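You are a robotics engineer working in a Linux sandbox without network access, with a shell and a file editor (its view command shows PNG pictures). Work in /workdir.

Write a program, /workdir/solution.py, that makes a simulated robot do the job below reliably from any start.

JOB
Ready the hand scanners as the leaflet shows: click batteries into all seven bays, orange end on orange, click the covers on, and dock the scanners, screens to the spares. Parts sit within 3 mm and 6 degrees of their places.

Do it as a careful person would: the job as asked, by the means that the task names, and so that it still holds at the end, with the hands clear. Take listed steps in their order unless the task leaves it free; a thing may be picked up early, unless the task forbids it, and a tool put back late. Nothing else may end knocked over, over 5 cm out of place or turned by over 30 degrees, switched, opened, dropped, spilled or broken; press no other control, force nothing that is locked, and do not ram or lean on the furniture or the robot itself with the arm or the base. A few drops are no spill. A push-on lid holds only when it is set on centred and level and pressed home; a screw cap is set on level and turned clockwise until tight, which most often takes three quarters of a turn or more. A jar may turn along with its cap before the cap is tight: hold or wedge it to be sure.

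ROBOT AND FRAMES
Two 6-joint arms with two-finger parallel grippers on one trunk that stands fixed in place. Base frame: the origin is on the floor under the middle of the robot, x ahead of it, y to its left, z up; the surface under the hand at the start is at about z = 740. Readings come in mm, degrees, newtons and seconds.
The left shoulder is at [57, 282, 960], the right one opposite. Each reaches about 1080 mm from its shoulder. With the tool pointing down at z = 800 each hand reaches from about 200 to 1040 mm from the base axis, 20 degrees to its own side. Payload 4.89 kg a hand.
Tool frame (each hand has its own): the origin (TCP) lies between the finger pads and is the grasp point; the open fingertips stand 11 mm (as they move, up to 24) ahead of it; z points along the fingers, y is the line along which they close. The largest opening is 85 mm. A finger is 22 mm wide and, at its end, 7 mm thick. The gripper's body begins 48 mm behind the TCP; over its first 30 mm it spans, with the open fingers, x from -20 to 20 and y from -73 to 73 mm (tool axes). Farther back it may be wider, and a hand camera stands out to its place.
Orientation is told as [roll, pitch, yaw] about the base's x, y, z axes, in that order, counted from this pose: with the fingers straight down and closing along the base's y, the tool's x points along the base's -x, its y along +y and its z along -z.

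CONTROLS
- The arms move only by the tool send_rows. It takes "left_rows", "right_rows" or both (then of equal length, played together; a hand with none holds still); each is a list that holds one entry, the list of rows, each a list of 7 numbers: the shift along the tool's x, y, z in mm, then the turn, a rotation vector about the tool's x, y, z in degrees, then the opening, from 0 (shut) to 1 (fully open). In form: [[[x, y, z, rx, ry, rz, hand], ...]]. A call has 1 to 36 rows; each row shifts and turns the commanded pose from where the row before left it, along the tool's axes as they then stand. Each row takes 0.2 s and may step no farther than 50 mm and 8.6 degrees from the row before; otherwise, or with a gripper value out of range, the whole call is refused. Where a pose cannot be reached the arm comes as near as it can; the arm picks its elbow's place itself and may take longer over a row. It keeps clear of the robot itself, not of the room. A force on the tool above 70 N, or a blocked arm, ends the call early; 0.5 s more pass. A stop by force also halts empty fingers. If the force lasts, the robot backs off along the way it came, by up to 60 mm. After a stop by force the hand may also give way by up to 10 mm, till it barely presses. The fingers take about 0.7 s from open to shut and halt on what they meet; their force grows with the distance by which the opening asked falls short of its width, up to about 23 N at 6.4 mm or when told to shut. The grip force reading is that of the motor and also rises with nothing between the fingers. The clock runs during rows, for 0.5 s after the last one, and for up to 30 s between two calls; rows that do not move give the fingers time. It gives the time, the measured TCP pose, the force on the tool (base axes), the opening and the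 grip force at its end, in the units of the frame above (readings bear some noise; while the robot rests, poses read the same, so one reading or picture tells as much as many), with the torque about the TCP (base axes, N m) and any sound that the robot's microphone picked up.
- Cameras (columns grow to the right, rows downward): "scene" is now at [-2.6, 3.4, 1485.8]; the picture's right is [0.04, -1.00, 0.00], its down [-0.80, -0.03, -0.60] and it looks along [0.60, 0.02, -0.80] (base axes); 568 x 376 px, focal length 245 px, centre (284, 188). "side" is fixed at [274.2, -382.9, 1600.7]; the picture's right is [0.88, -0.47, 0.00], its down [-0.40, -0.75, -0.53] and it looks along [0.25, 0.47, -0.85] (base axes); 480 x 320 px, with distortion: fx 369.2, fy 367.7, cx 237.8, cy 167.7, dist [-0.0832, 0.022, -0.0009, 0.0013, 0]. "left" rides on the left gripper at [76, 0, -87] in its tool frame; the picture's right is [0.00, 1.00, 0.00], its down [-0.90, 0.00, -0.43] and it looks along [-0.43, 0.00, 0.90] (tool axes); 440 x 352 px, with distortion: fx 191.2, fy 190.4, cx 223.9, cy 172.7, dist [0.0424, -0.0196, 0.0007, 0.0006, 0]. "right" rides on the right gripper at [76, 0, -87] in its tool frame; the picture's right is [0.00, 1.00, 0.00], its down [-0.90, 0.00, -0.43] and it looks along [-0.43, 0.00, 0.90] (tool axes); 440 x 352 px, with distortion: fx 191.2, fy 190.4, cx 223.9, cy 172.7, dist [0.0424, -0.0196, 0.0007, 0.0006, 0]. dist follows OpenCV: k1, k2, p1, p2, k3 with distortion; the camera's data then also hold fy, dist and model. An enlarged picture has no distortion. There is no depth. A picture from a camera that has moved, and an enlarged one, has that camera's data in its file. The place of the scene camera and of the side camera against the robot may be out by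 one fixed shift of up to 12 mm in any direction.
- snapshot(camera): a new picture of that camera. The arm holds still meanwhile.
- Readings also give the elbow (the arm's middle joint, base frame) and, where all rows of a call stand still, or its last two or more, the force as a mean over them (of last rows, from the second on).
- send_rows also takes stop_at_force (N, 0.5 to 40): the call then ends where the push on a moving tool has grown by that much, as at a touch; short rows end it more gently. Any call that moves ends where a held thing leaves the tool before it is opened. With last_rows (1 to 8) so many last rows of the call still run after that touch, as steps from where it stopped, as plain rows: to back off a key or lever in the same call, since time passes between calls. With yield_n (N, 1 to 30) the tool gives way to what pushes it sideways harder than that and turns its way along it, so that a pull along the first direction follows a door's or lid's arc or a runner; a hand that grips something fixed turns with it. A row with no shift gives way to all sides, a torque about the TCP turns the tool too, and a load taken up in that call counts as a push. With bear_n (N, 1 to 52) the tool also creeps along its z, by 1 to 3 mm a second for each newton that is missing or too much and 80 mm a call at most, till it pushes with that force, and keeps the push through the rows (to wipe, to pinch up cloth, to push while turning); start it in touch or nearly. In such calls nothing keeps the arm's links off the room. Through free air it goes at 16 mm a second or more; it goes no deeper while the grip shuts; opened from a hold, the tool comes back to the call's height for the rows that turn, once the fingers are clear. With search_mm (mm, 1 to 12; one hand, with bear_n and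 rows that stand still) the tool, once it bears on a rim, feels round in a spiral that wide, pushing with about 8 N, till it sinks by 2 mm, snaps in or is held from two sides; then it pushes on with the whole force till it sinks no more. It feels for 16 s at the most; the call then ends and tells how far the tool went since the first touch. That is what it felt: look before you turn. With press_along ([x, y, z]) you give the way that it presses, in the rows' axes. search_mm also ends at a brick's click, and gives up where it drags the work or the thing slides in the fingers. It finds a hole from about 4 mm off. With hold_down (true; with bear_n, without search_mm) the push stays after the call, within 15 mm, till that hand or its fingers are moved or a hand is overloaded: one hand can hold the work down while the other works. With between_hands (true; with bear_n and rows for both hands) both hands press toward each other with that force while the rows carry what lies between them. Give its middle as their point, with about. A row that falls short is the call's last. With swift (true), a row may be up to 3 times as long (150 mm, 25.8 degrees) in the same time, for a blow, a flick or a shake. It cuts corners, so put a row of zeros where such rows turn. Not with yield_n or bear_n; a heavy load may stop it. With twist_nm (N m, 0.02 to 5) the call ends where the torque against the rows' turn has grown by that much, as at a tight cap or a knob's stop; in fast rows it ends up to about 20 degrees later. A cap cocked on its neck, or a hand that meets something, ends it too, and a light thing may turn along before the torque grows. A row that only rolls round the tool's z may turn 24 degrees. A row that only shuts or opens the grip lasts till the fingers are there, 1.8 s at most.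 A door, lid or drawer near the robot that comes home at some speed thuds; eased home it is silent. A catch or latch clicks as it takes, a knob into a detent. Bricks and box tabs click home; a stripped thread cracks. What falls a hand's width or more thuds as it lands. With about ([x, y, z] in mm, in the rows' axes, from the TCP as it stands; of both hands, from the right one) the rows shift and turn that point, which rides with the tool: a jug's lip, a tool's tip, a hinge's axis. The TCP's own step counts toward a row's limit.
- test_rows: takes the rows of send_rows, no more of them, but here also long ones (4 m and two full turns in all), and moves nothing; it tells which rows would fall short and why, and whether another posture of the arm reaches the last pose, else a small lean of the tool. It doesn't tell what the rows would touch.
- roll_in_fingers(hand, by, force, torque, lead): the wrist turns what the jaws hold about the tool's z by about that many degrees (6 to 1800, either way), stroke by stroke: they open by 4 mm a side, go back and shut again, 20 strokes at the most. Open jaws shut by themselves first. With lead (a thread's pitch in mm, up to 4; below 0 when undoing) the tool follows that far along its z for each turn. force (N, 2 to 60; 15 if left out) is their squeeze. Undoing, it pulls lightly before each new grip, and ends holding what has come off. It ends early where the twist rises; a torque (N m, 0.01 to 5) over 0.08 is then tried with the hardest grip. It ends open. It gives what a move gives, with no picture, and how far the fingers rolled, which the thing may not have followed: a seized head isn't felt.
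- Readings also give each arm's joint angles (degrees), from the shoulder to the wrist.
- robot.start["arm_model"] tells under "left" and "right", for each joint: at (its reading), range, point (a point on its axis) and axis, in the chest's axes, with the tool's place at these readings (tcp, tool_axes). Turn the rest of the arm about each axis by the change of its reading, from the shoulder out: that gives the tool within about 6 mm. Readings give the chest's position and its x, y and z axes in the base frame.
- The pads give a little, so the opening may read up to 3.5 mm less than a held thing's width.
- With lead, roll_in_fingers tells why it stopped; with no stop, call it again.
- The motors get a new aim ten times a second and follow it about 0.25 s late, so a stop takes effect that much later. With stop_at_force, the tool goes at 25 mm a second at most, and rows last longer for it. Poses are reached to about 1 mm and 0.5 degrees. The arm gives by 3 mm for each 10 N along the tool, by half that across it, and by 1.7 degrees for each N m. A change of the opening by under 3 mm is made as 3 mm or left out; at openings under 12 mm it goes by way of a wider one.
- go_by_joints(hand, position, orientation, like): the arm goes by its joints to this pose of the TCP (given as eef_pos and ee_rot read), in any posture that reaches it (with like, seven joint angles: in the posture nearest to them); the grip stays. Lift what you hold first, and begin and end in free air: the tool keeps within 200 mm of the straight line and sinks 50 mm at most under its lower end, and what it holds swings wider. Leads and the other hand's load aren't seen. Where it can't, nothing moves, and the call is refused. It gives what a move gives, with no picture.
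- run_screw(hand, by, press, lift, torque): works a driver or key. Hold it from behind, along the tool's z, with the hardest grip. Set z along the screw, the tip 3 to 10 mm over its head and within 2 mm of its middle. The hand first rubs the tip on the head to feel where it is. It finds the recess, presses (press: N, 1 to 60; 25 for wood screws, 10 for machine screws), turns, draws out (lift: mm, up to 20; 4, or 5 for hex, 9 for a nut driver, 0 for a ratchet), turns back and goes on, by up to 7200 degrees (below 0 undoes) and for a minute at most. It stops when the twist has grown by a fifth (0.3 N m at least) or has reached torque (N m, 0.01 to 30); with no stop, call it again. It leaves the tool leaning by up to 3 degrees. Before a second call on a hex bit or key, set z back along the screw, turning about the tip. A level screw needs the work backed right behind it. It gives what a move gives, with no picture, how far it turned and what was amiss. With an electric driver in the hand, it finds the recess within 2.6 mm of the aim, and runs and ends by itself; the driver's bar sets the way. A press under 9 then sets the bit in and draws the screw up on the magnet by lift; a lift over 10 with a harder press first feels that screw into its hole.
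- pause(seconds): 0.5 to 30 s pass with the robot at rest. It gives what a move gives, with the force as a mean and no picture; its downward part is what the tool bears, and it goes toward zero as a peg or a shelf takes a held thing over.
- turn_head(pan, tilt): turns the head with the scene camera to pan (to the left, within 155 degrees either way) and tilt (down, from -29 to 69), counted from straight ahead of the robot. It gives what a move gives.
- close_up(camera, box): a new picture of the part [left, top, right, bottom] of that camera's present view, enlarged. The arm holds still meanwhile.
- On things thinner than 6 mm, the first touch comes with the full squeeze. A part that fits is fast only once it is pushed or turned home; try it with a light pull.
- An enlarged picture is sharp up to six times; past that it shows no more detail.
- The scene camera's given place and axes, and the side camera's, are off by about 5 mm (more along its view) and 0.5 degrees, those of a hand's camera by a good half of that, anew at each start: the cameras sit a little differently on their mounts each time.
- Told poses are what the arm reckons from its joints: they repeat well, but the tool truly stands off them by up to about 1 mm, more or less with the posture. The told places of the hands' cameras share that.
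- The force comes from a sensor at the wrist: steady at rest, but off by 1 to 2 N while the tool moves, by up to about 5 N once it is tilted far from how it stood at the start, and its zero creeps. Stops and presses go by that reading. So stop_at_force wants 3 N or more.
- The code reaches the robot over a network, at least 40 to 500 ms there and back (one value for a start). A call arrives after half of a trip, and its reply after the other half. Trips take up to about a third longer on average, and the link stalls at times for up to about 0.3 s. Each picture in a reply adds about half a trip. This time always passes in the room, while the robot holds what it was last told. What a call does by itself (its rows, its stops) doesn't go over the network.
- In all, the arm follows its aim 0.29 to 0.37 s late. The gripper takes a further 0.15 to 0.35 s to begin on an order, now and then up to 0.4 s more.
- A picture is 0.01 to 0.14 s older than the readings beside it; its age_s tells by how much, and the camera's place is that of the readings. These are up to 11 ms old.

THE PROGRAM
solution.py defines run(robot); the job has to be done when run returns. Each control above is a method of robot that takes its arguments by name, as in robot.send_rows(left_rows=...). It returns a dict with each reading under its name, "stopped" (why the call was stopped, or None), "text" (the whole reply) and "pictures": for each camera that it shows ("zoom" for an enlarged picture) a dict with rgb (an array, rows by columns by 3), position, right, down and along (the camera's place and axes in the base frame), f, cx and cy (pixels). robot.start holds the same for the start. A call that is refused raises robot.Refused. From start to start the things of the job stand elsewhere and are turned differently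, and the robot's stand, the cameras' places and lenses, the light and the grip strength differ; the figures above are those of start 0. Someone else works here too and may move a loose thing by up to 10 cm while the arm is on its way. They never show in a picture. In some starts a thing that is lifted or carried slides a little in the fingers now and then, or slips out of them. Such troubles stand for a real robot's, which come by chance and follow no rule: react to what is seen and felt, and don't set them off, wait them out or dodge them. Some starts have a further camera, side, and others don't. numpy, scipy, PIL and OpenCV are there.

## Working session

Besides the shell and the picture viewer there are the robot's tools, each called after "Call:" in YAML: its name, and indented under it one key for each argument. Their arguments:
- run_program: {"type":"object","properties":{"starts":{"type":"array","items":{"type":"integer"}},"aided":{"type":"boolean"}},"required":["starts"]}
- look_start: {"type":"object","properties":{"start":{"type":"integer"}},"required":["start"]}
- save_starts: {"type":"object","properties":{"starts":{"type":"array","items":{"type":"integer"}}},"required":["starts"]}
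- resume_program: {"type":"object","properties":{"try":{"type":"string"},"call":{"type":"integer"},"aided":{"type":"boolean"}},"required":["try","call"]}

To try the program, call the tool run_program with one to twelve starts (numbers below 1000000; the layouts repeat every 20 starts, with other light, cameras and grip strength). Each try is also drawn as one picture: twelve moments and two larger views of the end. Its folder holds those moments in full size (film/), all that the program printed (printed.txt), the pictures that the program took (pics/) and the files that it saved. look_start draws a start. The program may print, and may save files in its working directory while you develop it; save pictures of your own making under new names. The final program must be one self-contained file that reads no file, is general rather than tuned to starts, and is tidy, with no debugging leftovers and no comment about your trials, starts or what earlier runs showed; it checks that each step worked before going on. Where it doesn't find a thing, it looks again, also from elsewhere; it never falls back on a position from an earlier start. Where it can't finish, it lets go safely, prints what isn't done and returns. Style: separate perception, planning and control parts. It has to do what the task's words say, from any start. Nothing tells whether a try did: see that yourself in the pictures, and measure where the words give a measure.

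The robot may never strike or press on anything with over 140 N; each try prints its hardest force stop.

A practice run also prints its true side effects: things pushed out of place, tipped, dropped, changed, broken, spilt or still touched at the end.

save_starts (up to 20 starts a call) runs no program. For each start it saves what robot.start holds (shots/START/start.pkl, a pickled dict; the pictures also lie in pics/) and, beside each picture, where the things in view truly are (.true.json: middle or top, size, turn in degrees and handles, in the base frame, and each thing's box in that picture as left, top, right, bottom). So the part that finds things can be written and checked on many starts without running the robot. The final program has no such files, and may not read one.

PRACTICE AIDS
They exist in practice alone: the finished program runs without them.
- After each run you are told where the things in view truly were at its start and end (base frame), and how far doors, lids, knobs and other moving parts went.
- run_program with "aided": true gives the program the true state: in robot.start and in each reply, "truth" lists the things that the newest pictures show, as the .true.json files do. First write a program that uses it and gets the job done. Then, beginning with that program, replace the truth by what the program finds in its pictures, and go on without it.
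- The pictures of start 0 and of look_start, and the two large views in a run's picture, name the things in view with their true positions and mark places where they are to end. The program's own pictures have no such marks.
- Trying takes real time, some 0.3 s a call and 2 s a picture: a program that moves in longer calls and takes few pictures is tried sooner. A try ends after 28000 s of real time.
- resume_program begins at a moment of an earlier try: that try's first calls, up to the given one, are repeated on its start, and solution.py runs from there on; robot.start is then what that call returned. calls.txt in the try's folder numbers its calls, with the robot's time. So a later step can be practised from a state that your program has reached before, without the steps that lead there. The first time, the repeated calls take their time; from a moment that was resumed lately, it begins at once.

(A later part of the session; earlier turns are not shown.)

```bash
cd /workdir && sed -n 1,560p solution.py
```

```text
"""Ready the hand scanners: batteries into all seven bays, covers on, scanners docked.

Lengths are in mm, angles in degrees, forces in N. A pose is a 4 x 4 matrix, in the base frame
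unless its name says otherwise. A part's frame has its origin in the middle of its underside,
x across the part, y toward its orange end (the cradle's: toward the docks) and z up.
"""
import math
from collections import namedtuple
from functools import lru_cache
from itertools import product

import cv2
import numpy as np
from scipy.ndimage import binary_fill_holes, distance_transform_edt, maximum_filter1d
from scipy.optimize import least_squares, linear_sum_assignment
from scipy.spatial.transform import Rotation

SIDES = ("left", "right")
TABLE = 740.0


class Trouble(Exception):
    """A step did not go as planned."""


# ======================================================================================
# Geometry
# ======================================================================================

def shift(x=0.0, y=0.0, z=0.0):
    pose = np.eye(4)
    pose[:3, 3] = x, y, z
    return pose


def turn(x=0.0, y=0.0, z=0.0):
    """The pose turned by the rotation vector (x, y, z)."""
    pose = np.eye(4)
    pose[:3, :3] = Rotation.from_rotvec(np.radians([x, y, z])).as_matrix()
    return pose


def nudge(six):
    return shift(*six[:3]) @ turn(*six[3:])


def difference(a, b):
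    """Shift and rotation vector that lead from pose a to pose b, in a's axes."""
    step = inverse(a) @ b
    return np.r_[step[:3, 3], np.degrees(Rotation.from_matrix(step[:3, :3]).as_rotvec())]


def inverse(pose):
    back = np.eye(4)
    back[:3, :3] = pose[:3, :3].T
    back[:3, 3] = -pose[:3, :3].T @ pose[:3, 3]
    return back


def carry(pose, points):
    return np.asarray(points, float) @ pose[:3, :3].T + pose[:3, 3]


def lying(x, y, z, yaw):
    return shift(x, y, z) @ turn(z=yaw)


def yaw_of(pose):
    """The turn about the vertical of a level part or of a tool that points down."""
    return math.degrees(math.atan2(-pose[0, 1], pose[1, 1]))


def wrap(angle):
    return (angle + 180.0) % 360.0 - 180.0


def apart(a, b):
    """Horizontal distance between two poses."""
    return float(np.linalg.norm(a[:2, 3] - b[:2, 3]))


def at_height(pose, z):
    return shift(z=z - pose[2, 3]) @ pose


def lattice(low, high, count=2):
    """Points all through a box: with a count of two, its corners."""
    return np.array(list(product(*np.linspace(low, high, count).T)))


def levelled(pose):
    return lying(*pose[:2, 3], TABLE, yaw_of(pose))


FINGERS_DOWN = np.diag([-1.0, 1.0, -1.0, 1.0])


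def fingertip_lead(opening):
    """How far the fingertips stand ahead of the TCP: the fingers swing on 57.5 mm links."""
    return math.sqrt(57.5 ** 2 - (opening / 2 - 5.6) ** 2) - 33.1


# ======================================================================================
# Perception: models of the parts
# ======================================================================================

# Colour measures (weights of red, green and blue) that rise across an edge.
LIGHT = np.array([0.35, 0.5, 0.15])
RED = np.array([1.0, 0.0, 0.0])
GREEN = np.array([0.0, 1.0, 0.0])
WARM = np.array([0.6, 0.0, -0.8])
YELLOW = np.array([0.6, 0.5, -0.6])

SPARE_BAYS = [shift(x, -38.2, 16.0) for x in (-96, -32, 32, 96)]
DOCKS = [shift(x, 46.6, 16.0) for x in (-90, 0, 90)]
DOCK_DEPTH = 28.0
BAY_DEPTH = 3.5
SCANNER_BAY = shift(0, -5.0, 22.0 - BAY_DEPTH)
COVER_SEAT = shift(0, -5.0, 22.0)
UPRIGHT = turn(z=180) @ turn(x=90) @ shift(0, 75, -11)


def edge(a, b, colour, count, trim=1.5, face=(0, 0, 1)):
    """Points on the edge a-b as rows (point, tangent, side, colour).

    The colour measure is higher on the left of the edge, seen from outside its face.
    """
    a, b = np.array(a, float), np.array(b, float)
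    length = np.linalg.norm(b - a)
    tangent = (b - a) / length
    along = np.linspace(trim, length - trim, count) if count > 1 else [length / 2]
    return [np.r_[a + tangent * s, tangent, np.cross(face, tangent), colour] for s in along]


def outline(x0, x1, y0, y1, z, colour, count, trim=1.5):
    """The near, right, far and left edge of a level rectangle that is richer in the colour."""
    corners = [(x0, y0, z), (x1, y0, z), (x1, y1, z), (x0, y1, z)]
    return [edge(corners[k], corners[(k + 1) % 4], colour, count, trim) for k in range(4)]


def placed(model, pose, eye):
    """The edges of a model that sits at the pose."""
    rows = np.reshape(model(carry(inverse(pose), eye)), (-1, 12))
    turned = (rows[:, 3:9].reshape(-1, 3) @ pose[:3, :3].T).reshape(-1, 6)
    return list(np.hstack([carry(pose, rows[:, :3]), turned, rows[:, 9:]]))


def bay_edges(bay, eye, rim, depth):
    """The printed floor of an empty bay, as far as its rim lets the eye see it."""
    x, y, floor = bay[:3, 3]

    def border(middle, half, sign, seen_from):
        lip = middle + sign * (half + rim)
        hidden_to = lip + (lip - seen_from) * depth / (eye[2] - floor - depth)
        return (lip, floor + depth) if sign * (lip - hidden_to) > 0.6 else (lip - 0.6 * sign, floor)

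    (right, z1), (left, z2) = border(x, 18, 1, eye[0]), border(x, 18, -1, eye[0])
    (far, z3), (near, z4) = border(y, 28, 1, eye[1]), border(y, 28, -1, eye[1])
    rows = edge((right, y - 24, z1), (right, y + 12, z1), LIGHT, 8)
    rows += edge((left, y + 12, z2), (left, y - 24, z2), LIGHT, 8)
    rows += edge((x + 16, far, z3), (x - 16, far, z3), RED, 7)
    rows += edge((x - 16, near, z4), (x + 16, near, z4), LIGHT, 7)
    rows += edge((x - 15, y + 14.5, floor), (x + 15, y + 14.5, floor), WARM, 8)
    for pad in (x - 9, x, x + 9):
        sides = outline(pad - 2.6, pad + 2.6, y + 21.1, y + 27.0, floor + 0.1, GREEN, 1)
        rows += sides[0] + sides[1] + sides[3]
    return rows


def dock_edges(dock):
    """The outer and the inner edge of the rim of an empty dock."""
    x, y, floor = dock[:3, 3]
    top = floor + DOCK_DEPTH
    sides = outline(x - 34.8, x + 34.8, y - 17.8, y + 17.8, top, LIGHT, 6, 4)
    del sides[2]
    sides += outline(x - 30.6, x + 30.6, y - 13.6, y + 13.6, top, -LIGHT, 6, 4)
    return sum(sides, [])


def cradle_edges(eye, bays=SPARE_BAYS, docks=()):
    rows = [row for bay in bays for row in bay_edges(bay, eye, 0.6, 3.0)]
    return rows + [row for dock in docks for row in dock_edges(dock)]


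def screen_edges():
    """A scanner's front: the yellow rim, the screen and the orange key."""
    rim, panel = outline(-28, 28, -75, 54, 0, YELLOW, 12, 3), outline(-23, 23, -66.7, 54, 0, -YELLOW, 12, 3)
    del rim[2], panel[2]
    screen, key = outline(-20.2, 20.2, -2, 59, 0, LIGHT, 6, 3), outline(-13.9, 13.9, -17.3, -7.2, 0, WARM, 6, 3)
    return sum(rim + panel + screen + key, [])


def scanner_edges(eye, bay=False):
    """The yellow bands on a scanner's back and, if asked, its empty bay; or else its front."""
    z = 22.0
    if eye[2] < z:
        return screen_edges() if eye[2] < 0 else []
    rows = edge((26, -39.6, z), (-26, -39.6, z), YELLOW, 10)
    rows += edge((-26, 29.2, z), (26, 29.2, z), YELLOW, 10)
    rows += edge((26, 53.9, z), (-26, 53.9, z), YELLOW, 10)
    if eye[0] < 27:
        rows += edge((28, -71, z), (28, -41, z), YELLOW, 7) + edge((28, 31, z), (28, 52, z), YELLOW, 5)
    if eye[0] > -27:
        rows += edge((-28, -41, z), (-28, -71, z), YELLOW, 7) + edge((-28, 52, z), (-28, 31, z), YELLOW, 5)
    return rows + (bay_edges(SCANNER_BAY, eye, 1.1, BAY_DEPTH) if bay else [])


def battery_edges(eye):
    """The label and the orange end on a battery's top."""
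    z = 13.0
    if eye[2] < z:
        return []
    rows = sum(outline(-15.1, 15.1, -25.1, 11.1, z + 0.1, RED, 8, 2), [])
    rows += edge((-17, 15, z), (17, 15, z), WARM, 10)
    if eye[1] < 26:
        rows += edge((17, 28, z), (-17, 28, z), WARM, 8)
    if eye[0] < 17:
        rows += edge((18, 16, z), (18, 28, z), WARM, 4)
    if eye[0] > -17:
        rows += edge((-18, 28, z), (-18, 16, z), WARM, 4)
    return rows


def cover_edges(eye):
    """A cover's dark silhouette: the edges between a face that the eye sees and one that it doesn't."""
    half, axes, rows = np.array([22.0, 32.0, 6.0]), np.eye(3), []
    middle = half * axes[2]
    for along, first, second in product(range(3), (1, -1), (1, -1)):
        normals = np.array([first * axes[along - 1], second * axes[along - 2]])
        seen = normals @ (eye - middle) > np.abs(normals) @ half
        if seen[0] != seen[1]:
            outward, reach = normals.sum(0), half[along] - 2
            rows += [np.r_[middle + outward * half + s * axes[along], axes[along], -outward, -LIGHT]
                     for s in np.linspace(-reach, reach, int(reach / 2))]
    return rows


WHITE, DARK, BLUE, ORANGE, GOLD = range(5)
PAINTS = np.float32([(170, 178, 190), (50, 55, 62), (35, 65, 125), (190, 95, 35), (200, 160, 30)])
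TABLE_GREY = (140, 145, 150)
CELL = 2.0


class Kind:
    """A kind of part: a box of one shade with patches (low corner, high corner, shade) of others.

    edges is its fine model. Its stamp is its look from above with a rim of table, one pixel to a
    cell, to be matched at the levels and through the tint with at least that score. For a match in
    any pose it has points on its faces (skin) and on its twelve edges (rims).
    """

    def __init__(self, name, size, shade, patches=(), edges=None, rim=0, score=1.0, levels=None, tint=np.copy):
        def shades_at(points):
            shades = np.full(points.shape[:-1], shade)
            for low, high, other in patches:
                shades[np.all((points > low) & (points < high), -1)] = other
            return shades

        self.name, self.size, self.edges = name, np.array(size, float), edges
        self.score, self.levels, self.tint = score, levels or size[2:], tint
        half = self.size / 2
        self.middle = half * (0, 0, 1)
        self.box = self.middle - half, self.middle + half
        x, y = np.meshgrid(*(np.arange(0.5 - h - rim, h + rim) for h in half[:2]))
        image = PAINTS[shades_at(np.dstack([x, y, np.full_like(x, size[2] + 0.5)]))]
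        image[(abs(x) > half[0]) | (abs(y) > half[1])] = TABLE_GREY
        self.stamp = cv2.resize(image, None, fx=1 / CELL, fy=1 / CELL, interpolation=cv2.INTER_AREA)
        skin = []
        for normal in np.vstack([np.eye(3), -np.eye(3)]):
            spans = [[n * h] if n else np.linspace(0.7 - h, h - 0.7, int(h / 1.5) + 1) for n, h in zip(normal, half)]
            skin += [(*point, *normal) for point in product(*spans)]
        self.skin, self.normals = np.hsplit(np.array(skin), 2)
        self.shades = shades_at(self.middle + self.skin + self.normals / 2)
        rims = [(np.insert(signs, axis, 0), np.eye(3)[axis], along)
                for axis in range(3) for signs in product((1, -1), repeat=2)
                for along in np.linspace(-0.85, 0.85, 1 + int(12 * size[axis] / max(size)))]
        self.rim_faces, tangents, alongs = map(np.array, zip(*rims))
        self.rims = (self.rim_faces + tangents * alongs[:, None]) * half
        self.ahead = self.rims + tangents


def bay_patches(bay):
    x, y, z = bay[:3, 3]
    return [((x - 18, y - 28, z), (x + 18, y + 15, z + 1), WHITE),
            ((x - 18, y + 15, z), (x + 18, y + 28, z + 1), ORANGE)]


def yellowness(image):
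    return np.maximum(image @ np.float32([-0.5, 1.5, -1.0]), 0)


CRADLE = Kind("cradle", (270, 154, 16), DARK, sum(map(bay_patches, SPARE_BAYS), []), cradle_edges, -4, 0.68)
DOCK = Kind("dock", (70, 36, DOCK_DEPTH), DARK)
BAY = Kind("bay", (42, 62, 0), DARK, bay_patches(shift()), score=0.45)
SCANNER = Kind("scanner", (56, 150, 22), GOLD,
               [((-29, 54, -1), (29, 76, 23), DARK), ((-28, -40, 22), (28, 29, 23), DARK), *bay_patches(COVER_SEAT),
                ((-23, -67, -1), (23, 55, 0), DARK), ((-20, -63, -1), (20, 59, 0), WHITE),
                ((-14, -17, -1), (14, -7, 0), ORANGE)], scanner_edges, 7, 0.65, tint=yellowness)
BATTERY = Kind("battery", (36, 56, 13), BLUE,
               [((-19, 15, 0), (19, 29, 14), ORANGE), ((-15, -25, 13), (15, 11, 14), WHITE)], battery_edges, 1, 0.55)
COVER = Kind("cover", (44, 64, 12), DARK, (), cover_edges, 5, 0.72, levels=(0, 12))


# ======================================================================================
# Perception: pictures
# ======================================================================================

WORK_AREA = lying(650, 0, TABLE, -90)
WORK_RADIUS = 540.0
DIRECTIONS = 12
TOLERANCES = (6, 3, 1, 0)

Marks = namedtuple("Marks", "points pixels normals tried")
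Fit = namedtuple("Fit", "pose support count")


def gripper_boxes(opening):
    """Boxes (low corner, high corner) in the tool frame that hold the gripper's parts."""
    half, tip = opening / 2, fingertip_lead(opening)
    boxes = [((-38, -40, -150), (38, 40, -72)), ((-21, -45, -80), (21, 45, -56))]
    for x, y0, y1, z0, z1 in ((11.5, half - 1, half + 6.5, tip - 7, tip + 1),
                              (12, half - 1, half + 13, tip - 40, tip - 6.5),
                              (21, half - 3, half + 33, tip - 62, tip - 37),
                              (21, 5, 75, -95, tip - 58)):
        boxes += [((-x, y0, z0), (x, y1, z1)), ((-x, -y1, z0), (x, -y0, z1))]
    return boxes


def told_pose(picture):
    """The camera's pose as the picture tells it: x to the right, y down, z along the view."""
    u, _, vt = np.linalg.svd(np.column_stack([picture[k] for k in ("right", "down", "along")]))
    pose = shift(*picture["position"])
    pose[:3, :3] = u @ vt
    return pose


class View:
    """One picture with its camera, and the boxes (pose, low, high) that block its sight."""

    def __init__(self, picture, pose, blockers=()):
        self.image = picture["rgb"].astype(np.float32)
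        self.pose = pose
        self.lens = np.array([[picture["f"], 0, picture["cx"] - 0.5],
                              [0, picture.get("fy", picture["f"]), picture["cy"] - 0.5], [0, 0, 1]])
        self.blockers = list(blockers)

    def project(self, points, camera=None):
        rays = carry(inverse(self.pose if camera is None else camera), points) @ self.lens.T
        return rays[..., :2] / np.maximum(rays[..., 2:], 1.0)

    def sample(self, pixels):
        pixels = pixels.astype(np.float32)
        return cv2.remap(self.image, pixels[..., 0], pixels[..., 1], cv2.INTER_CUBIC,
                         borderMode=cv2.BORDER_REPLICATE)

    def hidden(self, points, boxes):
        """Which of the points lie behind one of the boxes."""
        hidden = np.zeros(len(points), bool)
        for pose, low, high in boxes:
            back = inverse(pose)
            eye = carry(back, self.pose[:3, 3])
            rays = carry(back, points) - eye + 1e-9
            a, b = (np.array(low) - eye) / rays, (np.array(high) - eye) / rays
            enter, leave = np.minimum(a, b).max(-1), np.maximum(a, b).min(-1)
            hidden |= (enter < leave) & (enter < 1) & (leave > 0)
        return hidden

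    def sees(self, points):
        pixels = self.project(points)
        framed = np.all((pixels > 3) & (pixels < np.array(self.image.shape[1::-1]) - 4), -1)
        return framed & ~self.hidden(points, self.blockers)

    def pixels(self, points):
        """The rows and columns at which the points appear, kept within the picture."""
        last = np.array(self.image.shape[1::-1]) - 1
        return tuple(np.moveaxis(np.clip(self.project(points) + 0.5, 0, last).astype(int), -1, 0)[::-1])

    def beneath(self, pixels, z):
        """The points at those heights that appear at the pixels."""
        rays = np.c_[pixels, np.ones(len(pixels))] @ np.linalg.inv(self.lens).T @ self.pose[:3, :3].T
        return self.pose[:3, 3] + rays * ((z - self.pose[2, 3]) / rays[:, 2])[:, None]

    def grown(self, image, by, at=WORK_AREA[:3, 3]):
        """The image with its bright areas grown by so many mm, as measured at that point."""
        radius = round(by * self.lens[0, 0] / max(carry(inverse(self.pose), at)[2], 100))
        return cv2.dilate(np.float32(image), np.ones((2 * radius + 1,) * 2))

    def balanced(self):
        """The picture's red, green and blue, as shares of the table's."""
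        image = cv2.GaussianBlur(self.image, (0, 0), 0.8) + 6
        faintest = image.min(2)
        grey = np.median(image[faintest >= np.median(faintest)], 0)
        return np.moveaxis(image / np.clip(grey, 0.87 * grey.mean(), 1.15 * grey.mean()), 2, 0)

    def shades(self):
        """The shade that each pixel comes closest to."""
        red, green, blue = self.balanced()
        warm = red > 2.2 * blue
        return np.select([blue > 1.6 * red, warm & (green < 0.62 * red), warm, green < 0.56],
                         [BLUE, ORANGE, GOLD, DARK], WHITE)

    def evidence(self, things):
        """For each shade and pixel: 1 where the shade shows, less if one of the things explains it, else -1."""
        expected = np.zeros(self.image.shape[:2], np.uint8)
        for thing in sorted(things, key=lambda thing: carry(thing.pose, thing.kind.middle)[2]):
            kind, layer = thing.kind, np.zeros_like(expected)
            facing = kind.normals @ (carry(inverse(thing.pose), self.pose[:3, 3]) - kind.middle) > 0
            layer[self.pixels(carry(thing.pose, kind.middle + kind.skin[facing]))] = kind.shades[facing] + 1
            layer = self.grown(layer, 2, thing.pose[:3, 3])
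            expected[layer > 0] = layer[layer > 0]
        shades = self.shades()
        maps = [np.select([shades <= DARK, shades == BLUE], [0.2, -0.3], -1)]
        for shade in (DARK, BLUE, ORANGE, GOLD):
            explained = self.grown(expected == shade + 1, 3)
            maps.append(np.select([shades == shade, shades == DARK], [1 - 0.7 * explained, -0.4], -1))
        maps[DARK] += (shades == WHITE) * np.clip(5 * (0.85 - self.balanced()[1]), 0, 1.3)  # a glint
        unseen = cv2.rectangle(np.zeros_like(expected), (0, 0), expected.shape[::-1], 1, 5)
        for pose, low, high in self.blockers:
            cv2.fillConvexPoly(unseen, cv2.convexHull(np.int32(self.project(carry(pose, lattice(low, high, 6))))), 1)
        return np.float32(np.where(unseen, -0.4, maps))

    def creases(self):
        """For each direction and pixel: positive where a crisp edge runs that way, as no shadow's does."""
        logs = np.log(self.image + 25).mean(2)
        sharp, soft = (np.array(np.gradient(cv2.GaussianBlur(logs, (0, 0), blur))) for blur in (1.3, 4))
        thin = cv2.Canny(*np.int16(sharp[::-1] * 1e4), 60, 130, L2gradient=True) > 0
        crispness = ((sharp - soft) * sharp).sum(0) / (np.hypot(*sharp) + 1e-9)
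        strength, angle = thin * np.clip(crispness / 0.014 - 0.25, 0, 1), np.arctan2(sharp[1], -sharp[0])
        return [cv2.dilate(np.float32(strength * (np.abs(np.sin(angle - way)) < 0.28)), np.ones((3, 3))) - 0.25
                for way in np.arange(DIRECTIONS) * np.pi / DIRECTIONS]

    def depths(self, things):
        """How far away each pixel shows one of the things."""
        depths = np.full(self.image.shape[:2], 1e4)
        for thing in things:
            points = carry(thing.pose, thing.kind.middle + thing.kind.skin)
            np.minimum.at(depths, self.pixels(points), np.linalg.norm(points - self.pose[:3, 3], axis=1))
        return -self.grown(-depths, 2)

    def plan(self, frame, radius, levels):
        """The lightest of the level planes about the frame, as seen from above."""
        cells = int(2 * radius / CELL) + 1
        planes = []
        for z in levels:
            corner = inverse(self.pose) @ frame @ shift(-radius, -radius, z)
            mapping = self.lens @ (corner[:3, [0, 1, 3]] * [CELL, CELL, 1])
            planes.append(cv2.warpPerspective(self.image, mapping, (cells, cells), borderMode=cv2.BORDER_REPLICATE,
                                              flags=cv2.INTER_LINEAR | cv2.WARP_INVERSE_MAP))
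        return np.max(planes, axis=0)

    def find(self, kind, frame, radius, any_turn=True):
        """Rough poses of what looks like the kind within the radius of the frame, the best first."""
        border = radius + max(kind.stamp.shape) * CELL / 2
        found = []
        for yaw in range(0, 90, 6) if any_turn else range(-12, 13, 6):
            turned = frame @ turn(z=yaw)
            plan = kind.tint(self.plan(turned, border, kind.levels))
            plan[::2, ::2] += 16  # a grain, so that faint shades score low
            for quarter in range(4 if any_turn else 1):
                stamp = kind.tint(np.rot90(kind.stamp, -quarter)).copy()
                scores = cv2.matchTemplate(plan, stamp, cv2.TM_CCOEFF_NORMED)
                peaks = (scores > kind.score) & (scores == cv2.dilate(scores, np.ones((15, 15))))
                for cell in np.argwhere(peaks):
                    y, x = (cell + (np.array(stamp.shape[:2]) - 1) / 2) * CELL - border
                    if math.hypot(x, y) < radius:
                        found.append((scores[tuple(cell)], turned @ lying(x, y, 0, 90 * quarter)))
        best = []
        for score, pose in sorted(found, key=lambda pair: -pair[0]):
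            if all(apart(pose, other) > 0.7 * kind.size[0] for other in best):
                if kind is not BATTERY or self.blueness(pose) > 1.3:
                    best.append(pose)
        return best

    def blueness(self, battery):
        """How much bluer than its label a battery's frame looks: about 1 where there is none."""
        x, y = np.meshgrid(np.arange(-19, 19.1), np.arange(-29, 15.1))
        colours = self.sample(self.project(carry(battery, np.dstack([x, y, np.full_like(x, 13)])))) + 10
        frame, label = np.percentile(colours[..., 2] / colours[..., 0], (88, 35))
        return frame / label

    def hollowness(self, cover):
        """How much darker than its middle the face of a cover is along the rim: the hollow one is, the top is not."""
        def light(x, y):
            x, y = np.meshgrid(x, y)
            return np.median(self.sample(self.project(carry(cover, np.dstack([x, y, np.full_like(x, z)])))) @ LIGHT) + 5

        z = 12.0 * (carry(inverse(cover), self.pose[:3, 3])[2] > 6)
        inset, span = np.arange(3.0, 9.1), np.linspace(-1, 1, 15)
        bands = [min(light([sign * (22 - d)], 20 * span) for d in inset) for sign in (1, -1)]
        bands += [min(light(12 * span, [sign * (32 - d)]) for d in inset) for sign in (1, -1)]
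        return 1 - sorted(bands)[1] / light(8 * span, 16 * span)

    def marks(self, model, pose, reach):
        """Seek the model's edges within reach (mm) of where the pose puts them."""
        rows = np.reshape(model(carry(inverse(pose), self.pose[:3, 3])), (-1, 12))
        rows = rows[self.sees(carry(pose, rows[:, :3]))]
        if not len(rows):
            return Marks(np.zeros((0, 3)), np.zeros((0, 2)), np.zeros((0, 2)), 0)
        points = rows[:, :3]
        pixels = self.project(carry(pose, points))
        along = self.project(carry(pose, points + 0.5 * rows[:, 3:6])) - pixels
        aside = self.project(carry(pose, points + 0.5 * rows[:, 6:9])) - pixels
        normals = along[:, ::-1] * [-1, 1] / np.linalg.norm(along, axis=1, keepdims=True)
        normals *= np.where((normals * aside).sum(1, keepdims=True) < 0, -1, 1)
        span = max(2.0, reach * 2 * np.median(np.linalg.norm(along, axis=1)))
        offsets = np.arange(-span, span + 0.01, 0.25)
        line = pixels[:, None] + normals[:, None] * offsets[:, None]
        colours = sum(self.sample(line + along[:, None] * k) for k in (-2, -1, 0, 1, 2)) / 5
        measure = (colours * rows[:, None, 9:]).sum(2).astype(np.float32)
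        slope = 4 * np.gradient(cv2.GaussianBlur(measure, (13, 1), 2.0), axis=1)
        best = slope[:, 1:-1].argmax(1) + 1
        before, peak, after = (slope[np.arange(len(best)), best + k] for k in (-1, 0, 1))
        fine = np.clip(0.5 * (before - after) / np.minimum(before - 2 * peak + after, -1e-6), -1, 1)
        found = (peak > 2.0) & (peak >= before) & (peak >= after)
        pixels = pixels + normals * (offsets[best] + 0.25 * fine)[:, None]
        return Marks(points[found], pixels[found], normals[found], len(rows))

    def misses(self, marks, pose, camera=None):
        """How many pixels each mark lies off the model's edge."""
        return ((self.project(carry(pose, marks.points), camera) - marks.pixels) * marks.normals).sum(1)

    def fit(self, model, guess, spread, reaches=(4, 2, 1, 0.7)):
        """The pose near the guess that lays the model's edges on those in the picture.

        spread tells how far each of the guess's three shifts and three turns may be out.
        """
        prior = np.diag(1 / np.square(spread))
        six = np.zeros(6)
        for reach in reaches:
            marks = self.marks(model, guess @ nudge(six), reach)
            if len(marks.points) < 8:
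                return Fit(guess, 0.0, 0)
            pose = guess @ nudge(six)
            base = self.misses(marks, pose)
            slopes = np.stack([self.misses(marks, guess @ nudge(six + 0.01 * axis)) - base
                               for axis in np.eye(6)], 1) / 0.01
            step = np.zeros(6)
            for scale in (1.0, 0.6, 0.35, 0.2, 0.2):
                misses = base + slopes @ step
                weighted = slopes.T * (4 / (1 + (misses / max(0.3, 1.5 * scale * reach)) ** 2))
                step -= np.linalg.solve(weighted @ slopes + prior, weighted @ misses + prior @ (six + step))
            six += step
        pose = guess @ nudge(six)
        count = int((np.abs(self.misses(marks, pose)) < 0.8).sum())
        return Fit(pose, count / marks.tried, count)


def calibrate(views, cradle):
    """The mount error of a hand's camera and the cradle's pose, from views of the empty cradle.

    Each view may also be a little out by itself, as the told poses of the arm are.
    """
    def unpack(x):
        slips = x[10:].reshape(-1, 3)
        return [shift(*own) @ view.pose @ nudge(x[:6]) for view, own in zip(views, slips)], cradle @ lying(*x[6:10])

    def misfit(x):
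        cameras, pose = unpack(x)
        misses = [view.misses(seen, pose, camera) for view, seen, camera in zip(views, marks, cameras)]
        return np.concatenate([m / (1 + (m / 0.3) ** 2) ** 0.25 for m in misses] + [0.5 * x / spread])
```

Call:
run_program:
  starts: [74,75,76,77,78,79,80,81,82,83]

```text
start 74: the program ran to its end; ended at 613 s after 282 calls; force stops 0; side effects: none; picture: runs/027_start74/film.png
truly, at the start (base frame, mm): charging cradle middle [696.0, -2.0, 762.0], turned -98.0 degrees; hand scanner middle [506.0, 323.0, 751.0], turned 84.0 degrees; hand scanner middle [483.0, 185.0, 751.0], turned -102.0 degrees; hand scanner middle [505.0, 72.0, 751.0], turned -102.0 degrees; scanner battery middle [513.0, -12.0, 746.0], turned 99.0 degrees; scanner battery middle [445.0, -220.0, 746.0], turned -125.0 degrees; scanner battery middle [639.0, -203.0, 746.0], turned -176.0 degrees; scanner battery middle [523.0, -258.0, 746.0], turned 8.0 degrees; scanner battery middle [546.0, -178.0, 746.0], turned 155.0 degrees; scanner battery middle [795.0, -246.0, 746.0], turned -72.0 degrees; scanner battery middle [709.0, -255.0, 746.0], turned -3.0 degrees; battery cover middle [683.0, 339.0, 746.0], turned -108.0 degrees; battery cover middle [761.0, 188.0, 746.0], turned 86.0 degrees; battery cover middle [437.0, -73.0, 746.0], turned -4.0 degrees; bearing block middle [511.0, 410.0, 751.0], turned -92.0 degrees; bearing block middle [567.0, 410.0, 751.0], turned -90.0 degrees
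truly, at the end (base frame, mm): charging cradle middle [734.0, -37.0, 762.0], turned -99.0 degrees; hand scanner middle [794.0, 44.0, 831.0], turned 81.0 degrees; hand scanner middle [780.0, -44.0, 831.0], turned 81.0 degrees; hand scanner middle [767.0, -133.0, 831.0], turned 81.0 degrees; scanner battery middle [794.0, -46.0, 827.0], turned 81.0 degrees; scanner battery middle [780.0, -135.0, 827.0], turned 81.0 degrees; scanner battery middle [682.0, -126.0, 763.0], turned -99.0 degrees; scanner battery middle [807.0, 42.0, 827.0], turned 81.0 degrees; scanner battery middle [711.0, 64.0, 763.0], turned -99.0 degrees; scanner battery middle [702.0, 0.0, 763.0], turned -99.0 degrees; scanner battery middle [692.0, -63.0, 763.0], turned -99.0 degrees; battery cover middle [811.0, 42.0, 827.0], turned -99.0 degrees; battery cover middle [784.0, -136.0, 827.0], turned -99.0 degrees; battery cover middle [797.0, -47.0, 827.0], turned 81.0 degrees; guide rail middle [447.0, 720.0, 751.0], turned -90.0 degrees; short divider middle [559.0, -655.0, 775.0], turned -90.0 degrees
Trouble: the cradle is not where it was seen.

start 75: the program ran to its end; ended at 689 s after 321 calls; force stops 0; side effects: none; picture: runs/027_start75/film.png
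truly, at the start (base frame, mm): charging cradle middle [794.0, -52.0, 762.0], turned -92.0 degrees; hand scanner middle [612.0, 234.0, 751.0], turned -95.0 degrees; hand scanner middle [594.0, 128.0, 751.0], turned -68.0 degrees; hand scanner middle [598.0, 20.0, 751.0], turned -89.0 degrees; scanner battery middle [616.0, -56.0, 746.0], turned -14.0 degrees; scanner battery middle [769.0, -279.0, 746.0], turned -66.0 degrees; scanner battery middle [541.0, -298.0, 746.0], turned -178.0 degrees; scanner battery middle [685.0, -362.0, 746.0], turned 171.0 degrees; scanner battery middle [522.0, -158.0, 746.0], turned 11.0 degrees; scanner battery middle [655.0, -281.0, 746.0], turned -90.0 degrees; scanner battery middle [920.0, -248.0, 746.0], turned 138.0 degrees; battery cover middle [824.0, 185.0, 746.0], turned 152.0 degrees; battery cover middle [746.0, 288.0, 746.0], turned -153.0 degrees; battery cover middle [534.0, -65.0, 746.0], turned -129.0 degrees; bearing block middle [555.0, 360.0, 751.0], turned -87.0 degrees; bearing block middle [611.0, 360.0, 751.0], turned -92.0 degrees
truly, at the end (base frame, mm): charging cradle middle [794.0, -52.0, 762.0], turned -92.0 degrees; hand scanner middle [841.0, -53.0, 831.0], turned 88.0 degrees; hand scanner middle [844.0, 36.0, 831.0], turned 88.0 degrees; hand scanner middle [837.0, -144.0, 831.0], turned 88.0 degrees; scanner battery middle [760.0, 45.0, 763.0], turned -92.0 degrees; scanner battery middle [753.0, -146.0, 763.0], turned -92.0 degrees; scanner battery middle [851.0, -144.0, 827.0], turned 88.0 degrees; scanner battery middle [755.0, -82.0, 763.0], turned -92.0 degrees; scanner battery middle [858.0, 35.0, 827.0], turned 88.0 degrees; scanner battery middle [758.0, -19.0, 763.0], turned -92.0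 degrees; scanner battery middle [855.0, -54.0, 827.0], turned 88.0 degrees; battery cover middle [862.0, 35.0, 827.0], turned 88.0 degrees; battery cover middle [858.0, -54.0, 827.0], turned 88.0 degrees; battery cover middle [854.0, -144.0, 827.0], turned 88.0 degrees; guide rail middle [547.0, 670.0, 751.0], turned -90.0 degrees; guide rail middle [613.0, 670.0, 751.0], turned -90.0 degrees
Trouble: the battery slipped out of the right hand.
Trouble: the battery slipped out of the right hand.
Trouble: the battery slipped out of the left hand.

start 76: the program ran to its end; ended at 561 s after 268 calls; force stops 0; side effects: none; picture: runs/027_start76/film.png
truly, at the start (base frame, mm): charging cradle middle [709.0, -108.0, 762.0], turned -92.0 degrees; hand scanner middle [470.0, 188.0, 751.0], turned -175.0 degrees; hand scanner middle [476.0, 56.0, 751.0], turned -95.0 degrees; hand scanner middle [513.0, -22.0, 751.0], turned -89.0 degrees; scanner battery middle [775.0, -301.0, 746.0], turned 43.0 degrees; scanner battery middle [445.0, -369.0, 746.0], turned 62.0 degrees; scanner battery middle [554.0, -247.0, 746.0], turned -71.0 degrees; scanner battery middle [590.0, -418.0, 746.0], turned -4.0 degrees; scanner battery middle [705.0, -384.0, 746.0], turned -39.0 degrees; scanner battery middle [423.0, -265.0, 746.0], turned -178.0 degrees; scanner battery middle [658.0, -299.0, 746.0], turned 70.0 degrees; battery cover middle [611.0, 88.0, 746.0], turned -128.0 degrees; battery cover middle [636.0, 188.0, 746.0], turned -67.0 degrees; battery cover middle [499.0, -152.0, 746.0], turned -134.0 degrees; track thumb nut middle [709.0, 310.0, 756.0], turned -90.0 degrees; red end stop middle [635.0, 330.0, 771.0], turned 0.0 degrees
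truly, at the end (base frame, mm): charging cradle middle [709.0, -108.0, 762.0], turned -92.0 degrees; hand scanner middle [760.0, -21.0, 831.0], turned 87.0 degrees; hand scanner middle [756.0, -110.0, 831.0], turned 87.0 degrees; hand scanner middle [752.0, -200.0, 831.0], turned 87.0 degrees; scanner battery middle [774.0, -21.0, 827.0], turned 87.0 degrees; scanner battery middle [676.0, -11.0, 763.0], turned -93.0 degrees; scanner battery middle [673.0, -74.0, 763.0], turned -92.0 degrees; scanner battery middle [670.0, -138.0, 763.0], turned -92.0 degrees; scanner battery middle [667.0, -202.0, 763.0], turned -93.0 degrees; scanner battery middle [766.0, -201.0, 827.0], turned 87.0 degrees; scanner battery middle [770.0, -110.0, 827.0], turned 87.0 degrees; battery cover middle [774.0, -110.0, 827.0], turned -93.0 degrees; battery cover middle [777.0, -21.0, 827.0], turned -93.0 degrees; battery cover middle [769.0, -201.0, 827.0], turned 87.0 degrees; guide rail middle [447.0, 620.0, 751.0], turned -90.0 degrees; guide rail middle [513.0, 620.0, 751.0], turned -90.0 degrees

start 77: the program ran to its end; ended at 626 s after 261 calls; force stops 0; side effects: none; picture: runs/027_start77/film.png
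truly, at the start (base frame, mm): charging cradle middle [659.0, -75.0, 762.0], turned -89.0 degrees; hand scanner middle [461.0, 100.0, 751.0], turned -146.0 degrees; hand scanner middle [697.0, 200.0, 751.0], turned 170.0 degrees; hand scanner middle [452.0, -24.0, 751.0], turned -88.0 degrees; scanner battery middle [375.0, -353.0, 746.0], turned 148.0 degrees; scanner battery middle [516.0, -105.0, 746.0], turned -29.0 degrees; scanner battery middle [646.0, -290.0, 746.0], turned -118.0 degrees; scanner battery middle [553.0, -316.0, 746.0], turned 40.0 degrees; scanner battery middle [468.0, -219.0, 746.0], turned -70.0 degrees; scanner battery middle [479.0, -295.0, 746.0], turned -17.0 degrees; scanner battery middle [607.0, -395.0, 746.0], turned 100.0 degrees; battery cover middle [589.0, 119.0, 746.0], turned 102.0 degrees; battery cover middle [572.0, 257.0, 746.0], turned -87.0 degrees; battery cover middle [409.0, -133.0, 746.0], turned -131.0 degrees; red end stop middle [585.0, 330.0, 771.0], turned 0.0 degrees; bearing block middle [517.0, 310.0, 751.0], turned -90.0 degrees
truly, at the end (base frame, mm): charging cradle middle [659.0, -75.0, 762.0], turned -89.0 degrees; hand scanner middle [707.0, -73.0, 831.0], turned 91.0 degrees; hand scanner middle [705.0, 16.0, 831.0], turned 91.0 degrees; hand scanner middle [708.0, -164.0, 831.0], turned 91.0 degrees; scanner battery middle [718.0, 16.0, 827.0], turned 91.0 degrees; scanner battery middle [620.0, 20.0, 763.0], turned -89.0 degrees; scanner battery middle [624.0, -172.0, 763.0], turned -89.0 degrees; scanner battery middle [622.0, -108.0, 763.0], turned -89.0 degrees; scanner battery middle [722.0, -164.0, 827.0], turned 91.0 degrees; scanner battery middle [621.0, -44.0, 763.0], turned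 -89.0 degrees; scanner battery middle [720.0, -73.0, 827.0], turned 91.0 degrees; battery cover middle [724.0, -73.0, 827.0], turned 91.0 degrees; battery cover middle [722.0, 16.0, 827.0], turned -89.0 degrees; battery cover middle [725.0, -164.0, 827.0], turned 91.0 degrees; guide rail middle [397.0, 620.0, 751.0], turned -90.0 degrees; guide rail middle [463.0, 620.0, 751.0], turned -90.0 degrees

start 78: the program ran to its end; ended at 688 s after 304 calls; force stops 0; side effects: none; picture: runs/027_start78/film.png
truly, at the start (base frame, mm): charging cradle middle [659.0, 50.0, 762.0], turned -88.0 degrees; hand scanner middle [436.0, 353.0, 751.0], turned -108.0 degrees; hand scanner middle [462.0, 192.0, 751.0], turned -14.0 degrees; hand scanner middle [467.0, 47.0, 751.0], turned 89.0 degrees; scanner battery middle [495.0, -29.0, 746.0], turned 68.0 degrees; scanner battery middle [688.0, -181.0, 746.0], turned 45.0 degrees; scanner battery middle [497.0, -235.0, 746.0], turned -28.0 degrees; scanner battery middle [605.0, -136.0, 746.0], turned -121.0 degrees; scanner battery middle [395.0, -65.0, 746.0], turned 54.0 degrees; scanner battery middle [488.0, -102.0, 746.0], turned 172.0 degrees; scanner battery middle [417.0, -215.0, 746.0], turned 14.0 degrees; battery cover middle [589.0, 246.0, 746.0], turned -89.0 degrees; battery cover middle [606.0, 365.0, 746.0], turned -77.0 degrees; battery cover middle [580.0, -221.0, 746.0], turned -176.0 degrees; red end stop middle [585.0, 480.0, 771.0], turned 0.0 degrees; bearing block middle [517.0, 460.0, 751.0], turned -90.0 degrees
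truly, at the end (base frame, mm): charging cradle middle [659.0, 50.0, 762.0], turned -88.0 degrees; hand scanner middle [702.0, 142.0, 831.0], turned 92.0 degrees; hand scanner middle [706.0, 52.0, 831.0], turned 92.0 degrees; hand scanner middle [710.0, -39.0, 831.0], turned 93.0 degrees; scanner battery middle [620.0, 80.0, 763.0], turned -88.0 degrees; scanner battery middle [716.0, 143.0, 827.0], turned 92.0 degrees; scanner battery middle [623.0, 16.0, 763.0], turned -88.0 degrees; scanner battery middle [626.0, -48.0, 763.0], turned -88.0 degrees; scanner battery middle [719.0, 52.0, 827.0], turned 92.0 degrees; scanner battery middle [617.0, 144.0, 763.0], turned -88.0 degrees; scanner battery middle [723.0, -38.0, 827.0], turned 93.0 degrees; battery cover middle [720.0, 143.0, 827.0], turned 92.0 degrees; battery cover middle [723.0, 52.0, 827.0], turned -88.0 degrees; battery cover middle [727.0, -38.0, 827.0], turned -87.0 degrees; short divider middle [509.0, -605.0, 775.0], turned -90.0 degrees; bearing block middle [405.0, 570.0, 751.0], turned -93.0 degrees
Trouble: the scanner is not where it was seen.

start 79: the program ran to its end; ended at 787 s after 331 calls; force stops 0; side effects: none; picture: runs/027_start79/film.png
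truly, at the start (base frame, mm): charging cradle middle [652.0, -81.0, 762.0], turned -92.0 degrees; hand scanner middle [741.0, 236.0, 751.0], turned 173.0 degrees; hand scanner middle [428.0, 244.0, 751.0], turned 84.0 degrees; hand scanner middle [435.0, 102.0, 751.0], turned 6.0 degrees; scanner battery middle [385.0, -360.0, 746.0], turned -96.0 degrees; scanner battery middle [513.0, -230.0, 746.0], turned -73.0 degrees; scanner battery middle [476.0, -329.0, 746.0], turned -96.0 degrees; scanner battery middle [703.0, -316.0, 746.0], turned -118.0 degrees; scanner battery middle [586.0, -302.0, 746.0], turned 68.0 degrees; scanner battery middle [372.0, -163.0, 746.0], turned -35.0 degrees; scanner battery middle [398.0, -286.0, 746.0], turned 8.0 degrees; battery cover middle [649.0, 130.0, 746.0], turned 51.0 degrees; battery cover middle [648.0, 254.0, 746.0], turned -56.0 degrees; battery cover middle [393.0, -59.0, 746.0], turned -57.0 degrees; scanner leaflet middle [886.0, -106.0, 873.0], turned -88.0 degrees; red end stop middle [585.0, 380.0, 771.0], turned 0.0 degrees
truly, at the end (base frame, mm): charging cradle middle [652.0, -81.0, 762.0], turned -92.0 degrees; hand scanner middle [703.0, 7.0, 831.0], turned 88.0 degrees; hand scanner middle [699.0, -83.0, 831.0], turned 88.0 degrees; hand scanner middle [695.0, -173.0, 831.0], turned 88.0 degrees; scanner battery middle [616.0, -48.0, 763.0], turned -92.0 degrees; scanner battery middle [613.0, -112.0, 763.0], turned -92.0 degrees; scanner battery middle [716.0, 6.0, 827.0], turned 88.0 degrees; scanner battery middle [610.0, -176.0, 763.0], turned -92.0 degrees; scanner battery middle [712.0, -84.0, 827.0], turned 88.0 degrees; scanner battery middle [618.0, 16.0, 763.0], turned -93.0 degrees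; scanner battery middle [709.0, -173.0, 827.0], turned 88.0 degrees; battery cover middle [716.0, -84.0, 827.0], turned -92.0 degrees; battery cover middle [720.0, 6.0, 827.0], turned 88.0 degrees; battery cover middle [712.0, -173.0, 827.0], turned 88.0 degrees; guide rail middle [397.0, 670.0, 751.0], turned -90.0 degrees; short divider middle [509.0, -705.0, 775.0], turned -90.0 degrees
Trouble: the battery slipped out of the left hand.
Trouble: the battery slipped out of the left hand.
Trouble: the scanner slipped out of the left hand.

start 80: the program ran to its end; ended at 607 s after 282 calls; force stops 0; side effects: none; picture: runs/027_start80/film.png
truly, at the start (base frame, mm): charging cradle middle [639.0, 105.0, 762.0], turned -94.0 degrees; hand scanner middle [455.0, 322.0, 751.0], turned 59.0 degrees; hand scanner middle [439.0, 205.0, 751.0], turned -94.0 degrees; hand scanner middle [447.0, 124.0, 751.0], turned -88.0 degrees; scanner battery middle [647.0, -236.0, 746.0], turned -64.0 degrees; scanner battery middle [379.0, -88.0, 746.0], turned 169.0 degrees; scanner battery middle [561.0, -159.0, 746.0], turned 38.0 degrees; scanner battery middle [688.0, -144.0, 746.0], turned 84.0 degrees; scanner battery middle [485.0, 21.0, 746.0], turned 102.0 degrees; scanner battery middle [469.0, -96.0, 746.0], turned 47.0 degrees; scanner battery middle [425.0, -210.0, 746.0], turned -178.0 degrees; battery cover middle [586.0, 400.0, 746.0], turned -87.0 degrees; battery cover middle [795.0, 296.0, 746.0], turned -41.0 degrees; battery cover middle [396.0, 8.0, 746.0], turned 144.0 degrees; red end stop middle [585.0, 480.0, 771.0], turned 0.0 degrees; bearing block middle [517.0, 460.0, 751.0], turned -90.0 degrees
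truly, at the end (base frame, mm): charging cradle middle [639.0, 105.0, 762.0], turned -94.0 degrees; hand scanner middle [693.0, 190.0, 831.0], turned 86.0 degrees; hand scanner middle [686.0, 101.0, 831.0], turned 86.0 degrees; hand scanner middle [679.0, 12.0, 831.0], turned 86.0 degrees; scanner battery middle [599.0, 76.0, 763.0], turned -95.0 degrees; scanner battery middle [604.0, 140.0, 763.0], turned -95.0 degrees; scanner battery middle [700.0, 100.0, 827.0], turned 86.0 degrees; scanner battery middle [609.0, 204.0, 763.0], turned -94.0 degrees; scanner battery middle [707.0, 189.0, 827.0], turned 86.0 degrees; scanner battery middle [692.0, 11.0, 827.0], turned 86.0 degrees; scanner battery middle [594.0, 12.0, 763.0], turned -95.0 degrees; battery cover middle [710.0, 189.0, 827.0], turned -94.0 degrees; battery cover middle [696.0, 11.0, 827.0], turned 86.0 degrees; battery cover middle [703.0, 100.0, 827.0], turned -94.0 degrees; short divider middle [509.0, -605.0, 775.0], turned -90.0 degrees; bearing block middle [405.0, 570.0, 751.0], turned -93.0 degrees
Trouble: the right hand missed the battery.

start 81: the program ran to its end; ended at 646 s after 265 calls; force stops 0; side effects: none; picture: runs/027_start81/film.png
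truly, at the start (base frame, mm): charging cradle middle [712.0, -33.0, 762.0], turned -79.0 degrees; hand scanner middle [620.0, 305.0, 751.0], turned -3.0 degrees; hand scanner middle [482.0, 211.0, 751.0], turned -87.0 degrees; hand scanner middle [507.0, 118.0, 751.0], turned -94.0 degrees; scanner battery middle [435.0, 10.0, 746.0], turned 81.0 degrees; scanner battery middle [563.0, -131.0, 746.0], turned -96.0 degrees; scanner battery middle [558.0, -232.0, 746.0], turned -137.0 degrees; scanner battery middle [764.0, -236.0, 746.0], turned -88.0 degrees; scanner battery middle [480.0, -59.0, 746.0], turned 124.0 degrees; scanner battery middle [473.0, -134.0, 746.0], turned -89.0 degrees; scanner battery middle [466.0, -215.0, 746.0], turned -62.0 degrees; battery cover middle [758.0, 263.0, 746.0], turned -79.0 degrees; battery cover middle [645.0, 168.0, 746.0], turned -154.0 degrees; battery cover middle [519.0, 33.0, 746.0], turned -94.0 degrees; red end stop middle [635.0, 480.0, 771.0], turned 0.0 degrees; track thumb nut middle [709.0, 460.0, 756.0], turned -90.0 degrees
truly, at the end (base frame, mm): charging cradle middle [712.0, -33.0, 762.0], turned -80.0 degrees; hand scanner middle [758.0, -24.0, 831.0], turned 100.0 degrees; hand scanner middle [742.0, 63.0, 831.0], turned 101.0 degrees; hand scanner middle [774.0, -113.0, 831.0], turned 100.0 degrees; scanner battery middle [755.0, 66.0, 827.0], turned 101.0 degrees; scanner battery middle [787.0, -111.0, 827.0], turned 100.0 degrees; scanner battery middle [680.0, -72.0, 763.0], turned -79.0 degrees; scanner battery middle [692.0, -135.0, 763.0], turned -80.0 degrees; scanner battery middle [772.0, -22.0, 827.0], turned 100.0 degrees; scanner battery middle [657.0, 54.0, 763.0], turned -80.0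 degrees; scanner battery middle [669.0, -9.0, 763.0], turned -79.0 degrees; battery cover middle [775.0, -21.0, 827.0], turned -80.0 degrees; battery cover middle [758.0, 66.0, 827.0], turned 101.0 degrees; battery cover middle [791.0, -110.0, 827.0], turned 100.0 degrees; bearing block middle [455.0, 570.0, 751.0], turned -93.0 degrees; short divider middle [559.0, -605.0, 775.0], turned -90.0 degrees

start 82: the program ran to its end; ended at 558 s after 265 calls; force stops 0; side effects: none; picture: runs/027_start82/film.png
truly, at the start (base frame, mm): charging cradle middle [695.0, -1.0, 762.0], turned -84.0 degrees; hand scanner middle [511.0, 307.0, 751.0], turned -87.0 degrees; hand scanner middle [505.0, 199.0, 751.0], turned -85.0 degrees; hand scanner middle [498.0, 120.0, 751.0], turned -89.0 degrees; scanner battery middle [799.0, -219.0, 746.0], turned 35.0 degrees; scanner battery middle [540.0, 22.0, 746.0], turned -32.0 degrees; scanner battery middle [622.0, -258.0, 746.0], turned -9.0 degrees; scanner battery middle [549.0, -229.0, 746.0], turned 156.0 degrees; scanner battery middle [437.0, -70.0, 746.0], turned -71.0 degrees; scanner battery middle [450.0, -139.0, 746.0], turned -86.0 degrees; scanner battery middle [527.0, -146.0, 746.0], turned -92.0 degrees; battery cover middle [648.0, 272.0, 746.0], turned 107.0 degrees; battery cover middle [558.0, 402.0, 746.0], turned -76.0 degrees; battery cover middle [445.0, 29.0, 746.0], turned -115.0 degrees; bearing block middle [511.0, 460.0, 751.0], turned -92.0 degrees; bearing block middle [567.0, 460.0, 751.0], turned -90.0 degrees
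truly, at the end (base frame, mm): charging cradle middle [695.0, -1.0, 762.0], turned -84.0 degrees; hand scanner middle [742.0, 5.0, 831.0], turned 97.0 degrees; hand scanner middle [733.0, 93.0, 831.0], turned 96.0 degrees; hand scanner middle [753.0, -85.0, 831.0], turned 96.0 degrees; scanner battery middle [755.0, 6.0, 827.0], turned 97.0 degrees; scanner battery middle [746.0, 95.0, 827.0], turned 96.0 degrees; scanner battery middle [669.0, -101.0, 763.0], turned -83.0 degrees; scanner battery middle [661.0, -37.0, 763.0], turned -84.0 degrees; scanner battery middle [766.0, -83.0, 827.0], turned 96.0 degrees; scanner battery middle [647.0, 90.0, 763.0], turned -83.0 degrees; scanner battery middle [654.0, 26.0, 763.0], turned -84.0 degrees; battery cover middle [750.0, 95.0, 827.0], turned -84.0 degrees; battery cover middle [759.0, 7.0, 827.0], turned 97.0 degrees; battery cover middle [770.0, -83.0, 827.0], turned -84.0 degrees; bearing block middle [455.0, 570.0, 751.0], turned -93.0 degrees; short divider middle [559.0, -605.0, 775.0], turned -90.0 degrees

start 83: the program ran to its end; ended at 647 s after 289 calls; force stops 0; side effects: none; picture: runs/027_start83/film.png
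truly, at the start (base frame, mm): charging cradle middle [714.0, 49.0, 762.0], turned -83.0 degrees; hand scanner middle [547.0, 368.0, 751.0], turned -70.0 degrees; hand scanner middle [470.0, 241.0, 751.0], turned 78.0 degrees; hand scanner middle [528.0, 144.0, 751.0], turned -93.0 degrees; scanner battery middle [523.0, -85.0, 746.0], turned -98.0 degrees; scanner battery middle [574.0, -166.0, 746.0], turned -112.0 degrees; scanner battery middle [666.0, -252.0, 746.0], turned 171.0 degrees; scanner battery middle [737.0, -170.0, 746.0], turned 38.0 degrees; scanner battery middle [463.0, -196.0, 746.0], turned -29.0 degrees; scanner battery middle [438.0, -2.0, 746.0], turned -2.0 degrees; scanner battery middle [652.0, -154.0, 746.0], turned -160.0 degrees; battery cover middle [714.0, 331.0, 746.0], turned 73.0 degrees; battery cover middle [603.0, 263.0, 746.0], turned 129.0 degrees; battery cover middle [536.0, 39.0, 746.0], turned 50.0 degrees; bearing block middle [567.0, 460.0, 751.0], turned -90.0 degrees; red end stop middle [635.0, 480.0, 771.0], turned 0.0 degrees
truly, at the end (base frame, mm): charging cradle middle [714.0, 49.0, 762.0], turned -83.0 degrees; hand scanner middle [772.0, -34.0, 831.0], turned 97.0 degrees; hand scanner middle [749.0, 143.0, 831.0], turned 97.0 degrees; hand scanner middle [761.0, 55.0, 831.0], turned 97.0 degrees; scanner battery middle [665.0, 140.0, 763.0], turned -83.0 degrees; scanner battery middle [673.0, 76.0, 763.0], turned -83.0 degrees; scanner battery middle [688.0, -51.0, 763.0], turned -83.0 degrees; scanner battery middle [763.0, 145.0, 827.0], turned 97.0 degrees; scanner battery middle [786.0, -33.0, 827.0], turned 97.0 degrees; scanner battery middle [775.0, 56.0, 827.0], turned 97.0 degrees; scanner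 battery middle [680.0, 13.0, 763.0], turned -83.0 degrees; battery cover middle [789.0, -32.0, 827.0], turned -83.0 degrees; battery cover middle [778.0, 57.0, 827.0], turned -83.0 degrees; battery cover middle [766.0, 145.0, 827.0], turned -83.0 degrees; bearing block middle [455.0, 570.0, 751.0], turned -93.0 degrees; short divider middle [559.0, -605.0, 775.0], turned -90.0 degrees
Trouble: the right hand missed the battery.
```

```bash
cd /workdir && cat rep.py | head -60; python3 rep.py runs/027_start* 2>&1 | tail -60; for d in runs/027_start*; do echo $d; cat $d/printed.txt; done; ls runs/027_start74
```

```text
import sys,re
for d in sys.argv[1:]:
    print('==',d[5:])
    for l in open(d+'/log.txt'):
        l=l.rstrip()
        if l.startswith('TROUBLE drop'): continue
        if re.match(r'DROP|TROUBLE',l): print(l[:150])
        elif l.startswith('   recognised'): print('  ',re.sub(r'\] \[.*\]',']',l[14:]))
        elif l.startswith('   truth'): print('      err',re.search(r'\[.*?\]',l)[0],re.search(r"'yaw.*'tilt': \d+",l)[0].replace("'",''))
== 027_start74
Traceback (most recent call last):
  File "/workdir/rep.py", line 4, in <module>
    for l in open(d+'/log.txt'):
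             ~~~~^^^^^^^^^^^^^^
FileNotFoundError: [Errno 2] No such file or directory: 'runs/027_start74/log.txt'
runs/027_start74
Trouble: the cradle is not where it was seen.
runs/027_start75
Trouble: the battery slipped out of the right hand.
Trouble: the battery slipped out of the right hand.
Trouble: the battery slipped out of the left hand.
runs/027_start76
runs/027_start77
runs/027_start78
Trouble: the scanner is not where it was seen.
runs/027_start79
Trouble: the battery slipped out of the left hand.
Trouble: the battery slipped out of the left hand.
Trouble: the scanner slipped out of the left hand.
runs/027_start80
Trouble: the right hand missed the battery.
runs/027_start81
runs/027_start82
runs/027_start83
Trouble: the right hand missed the battery.
calls.txt
film
film.png
pics
printed.txt
solution.py
```

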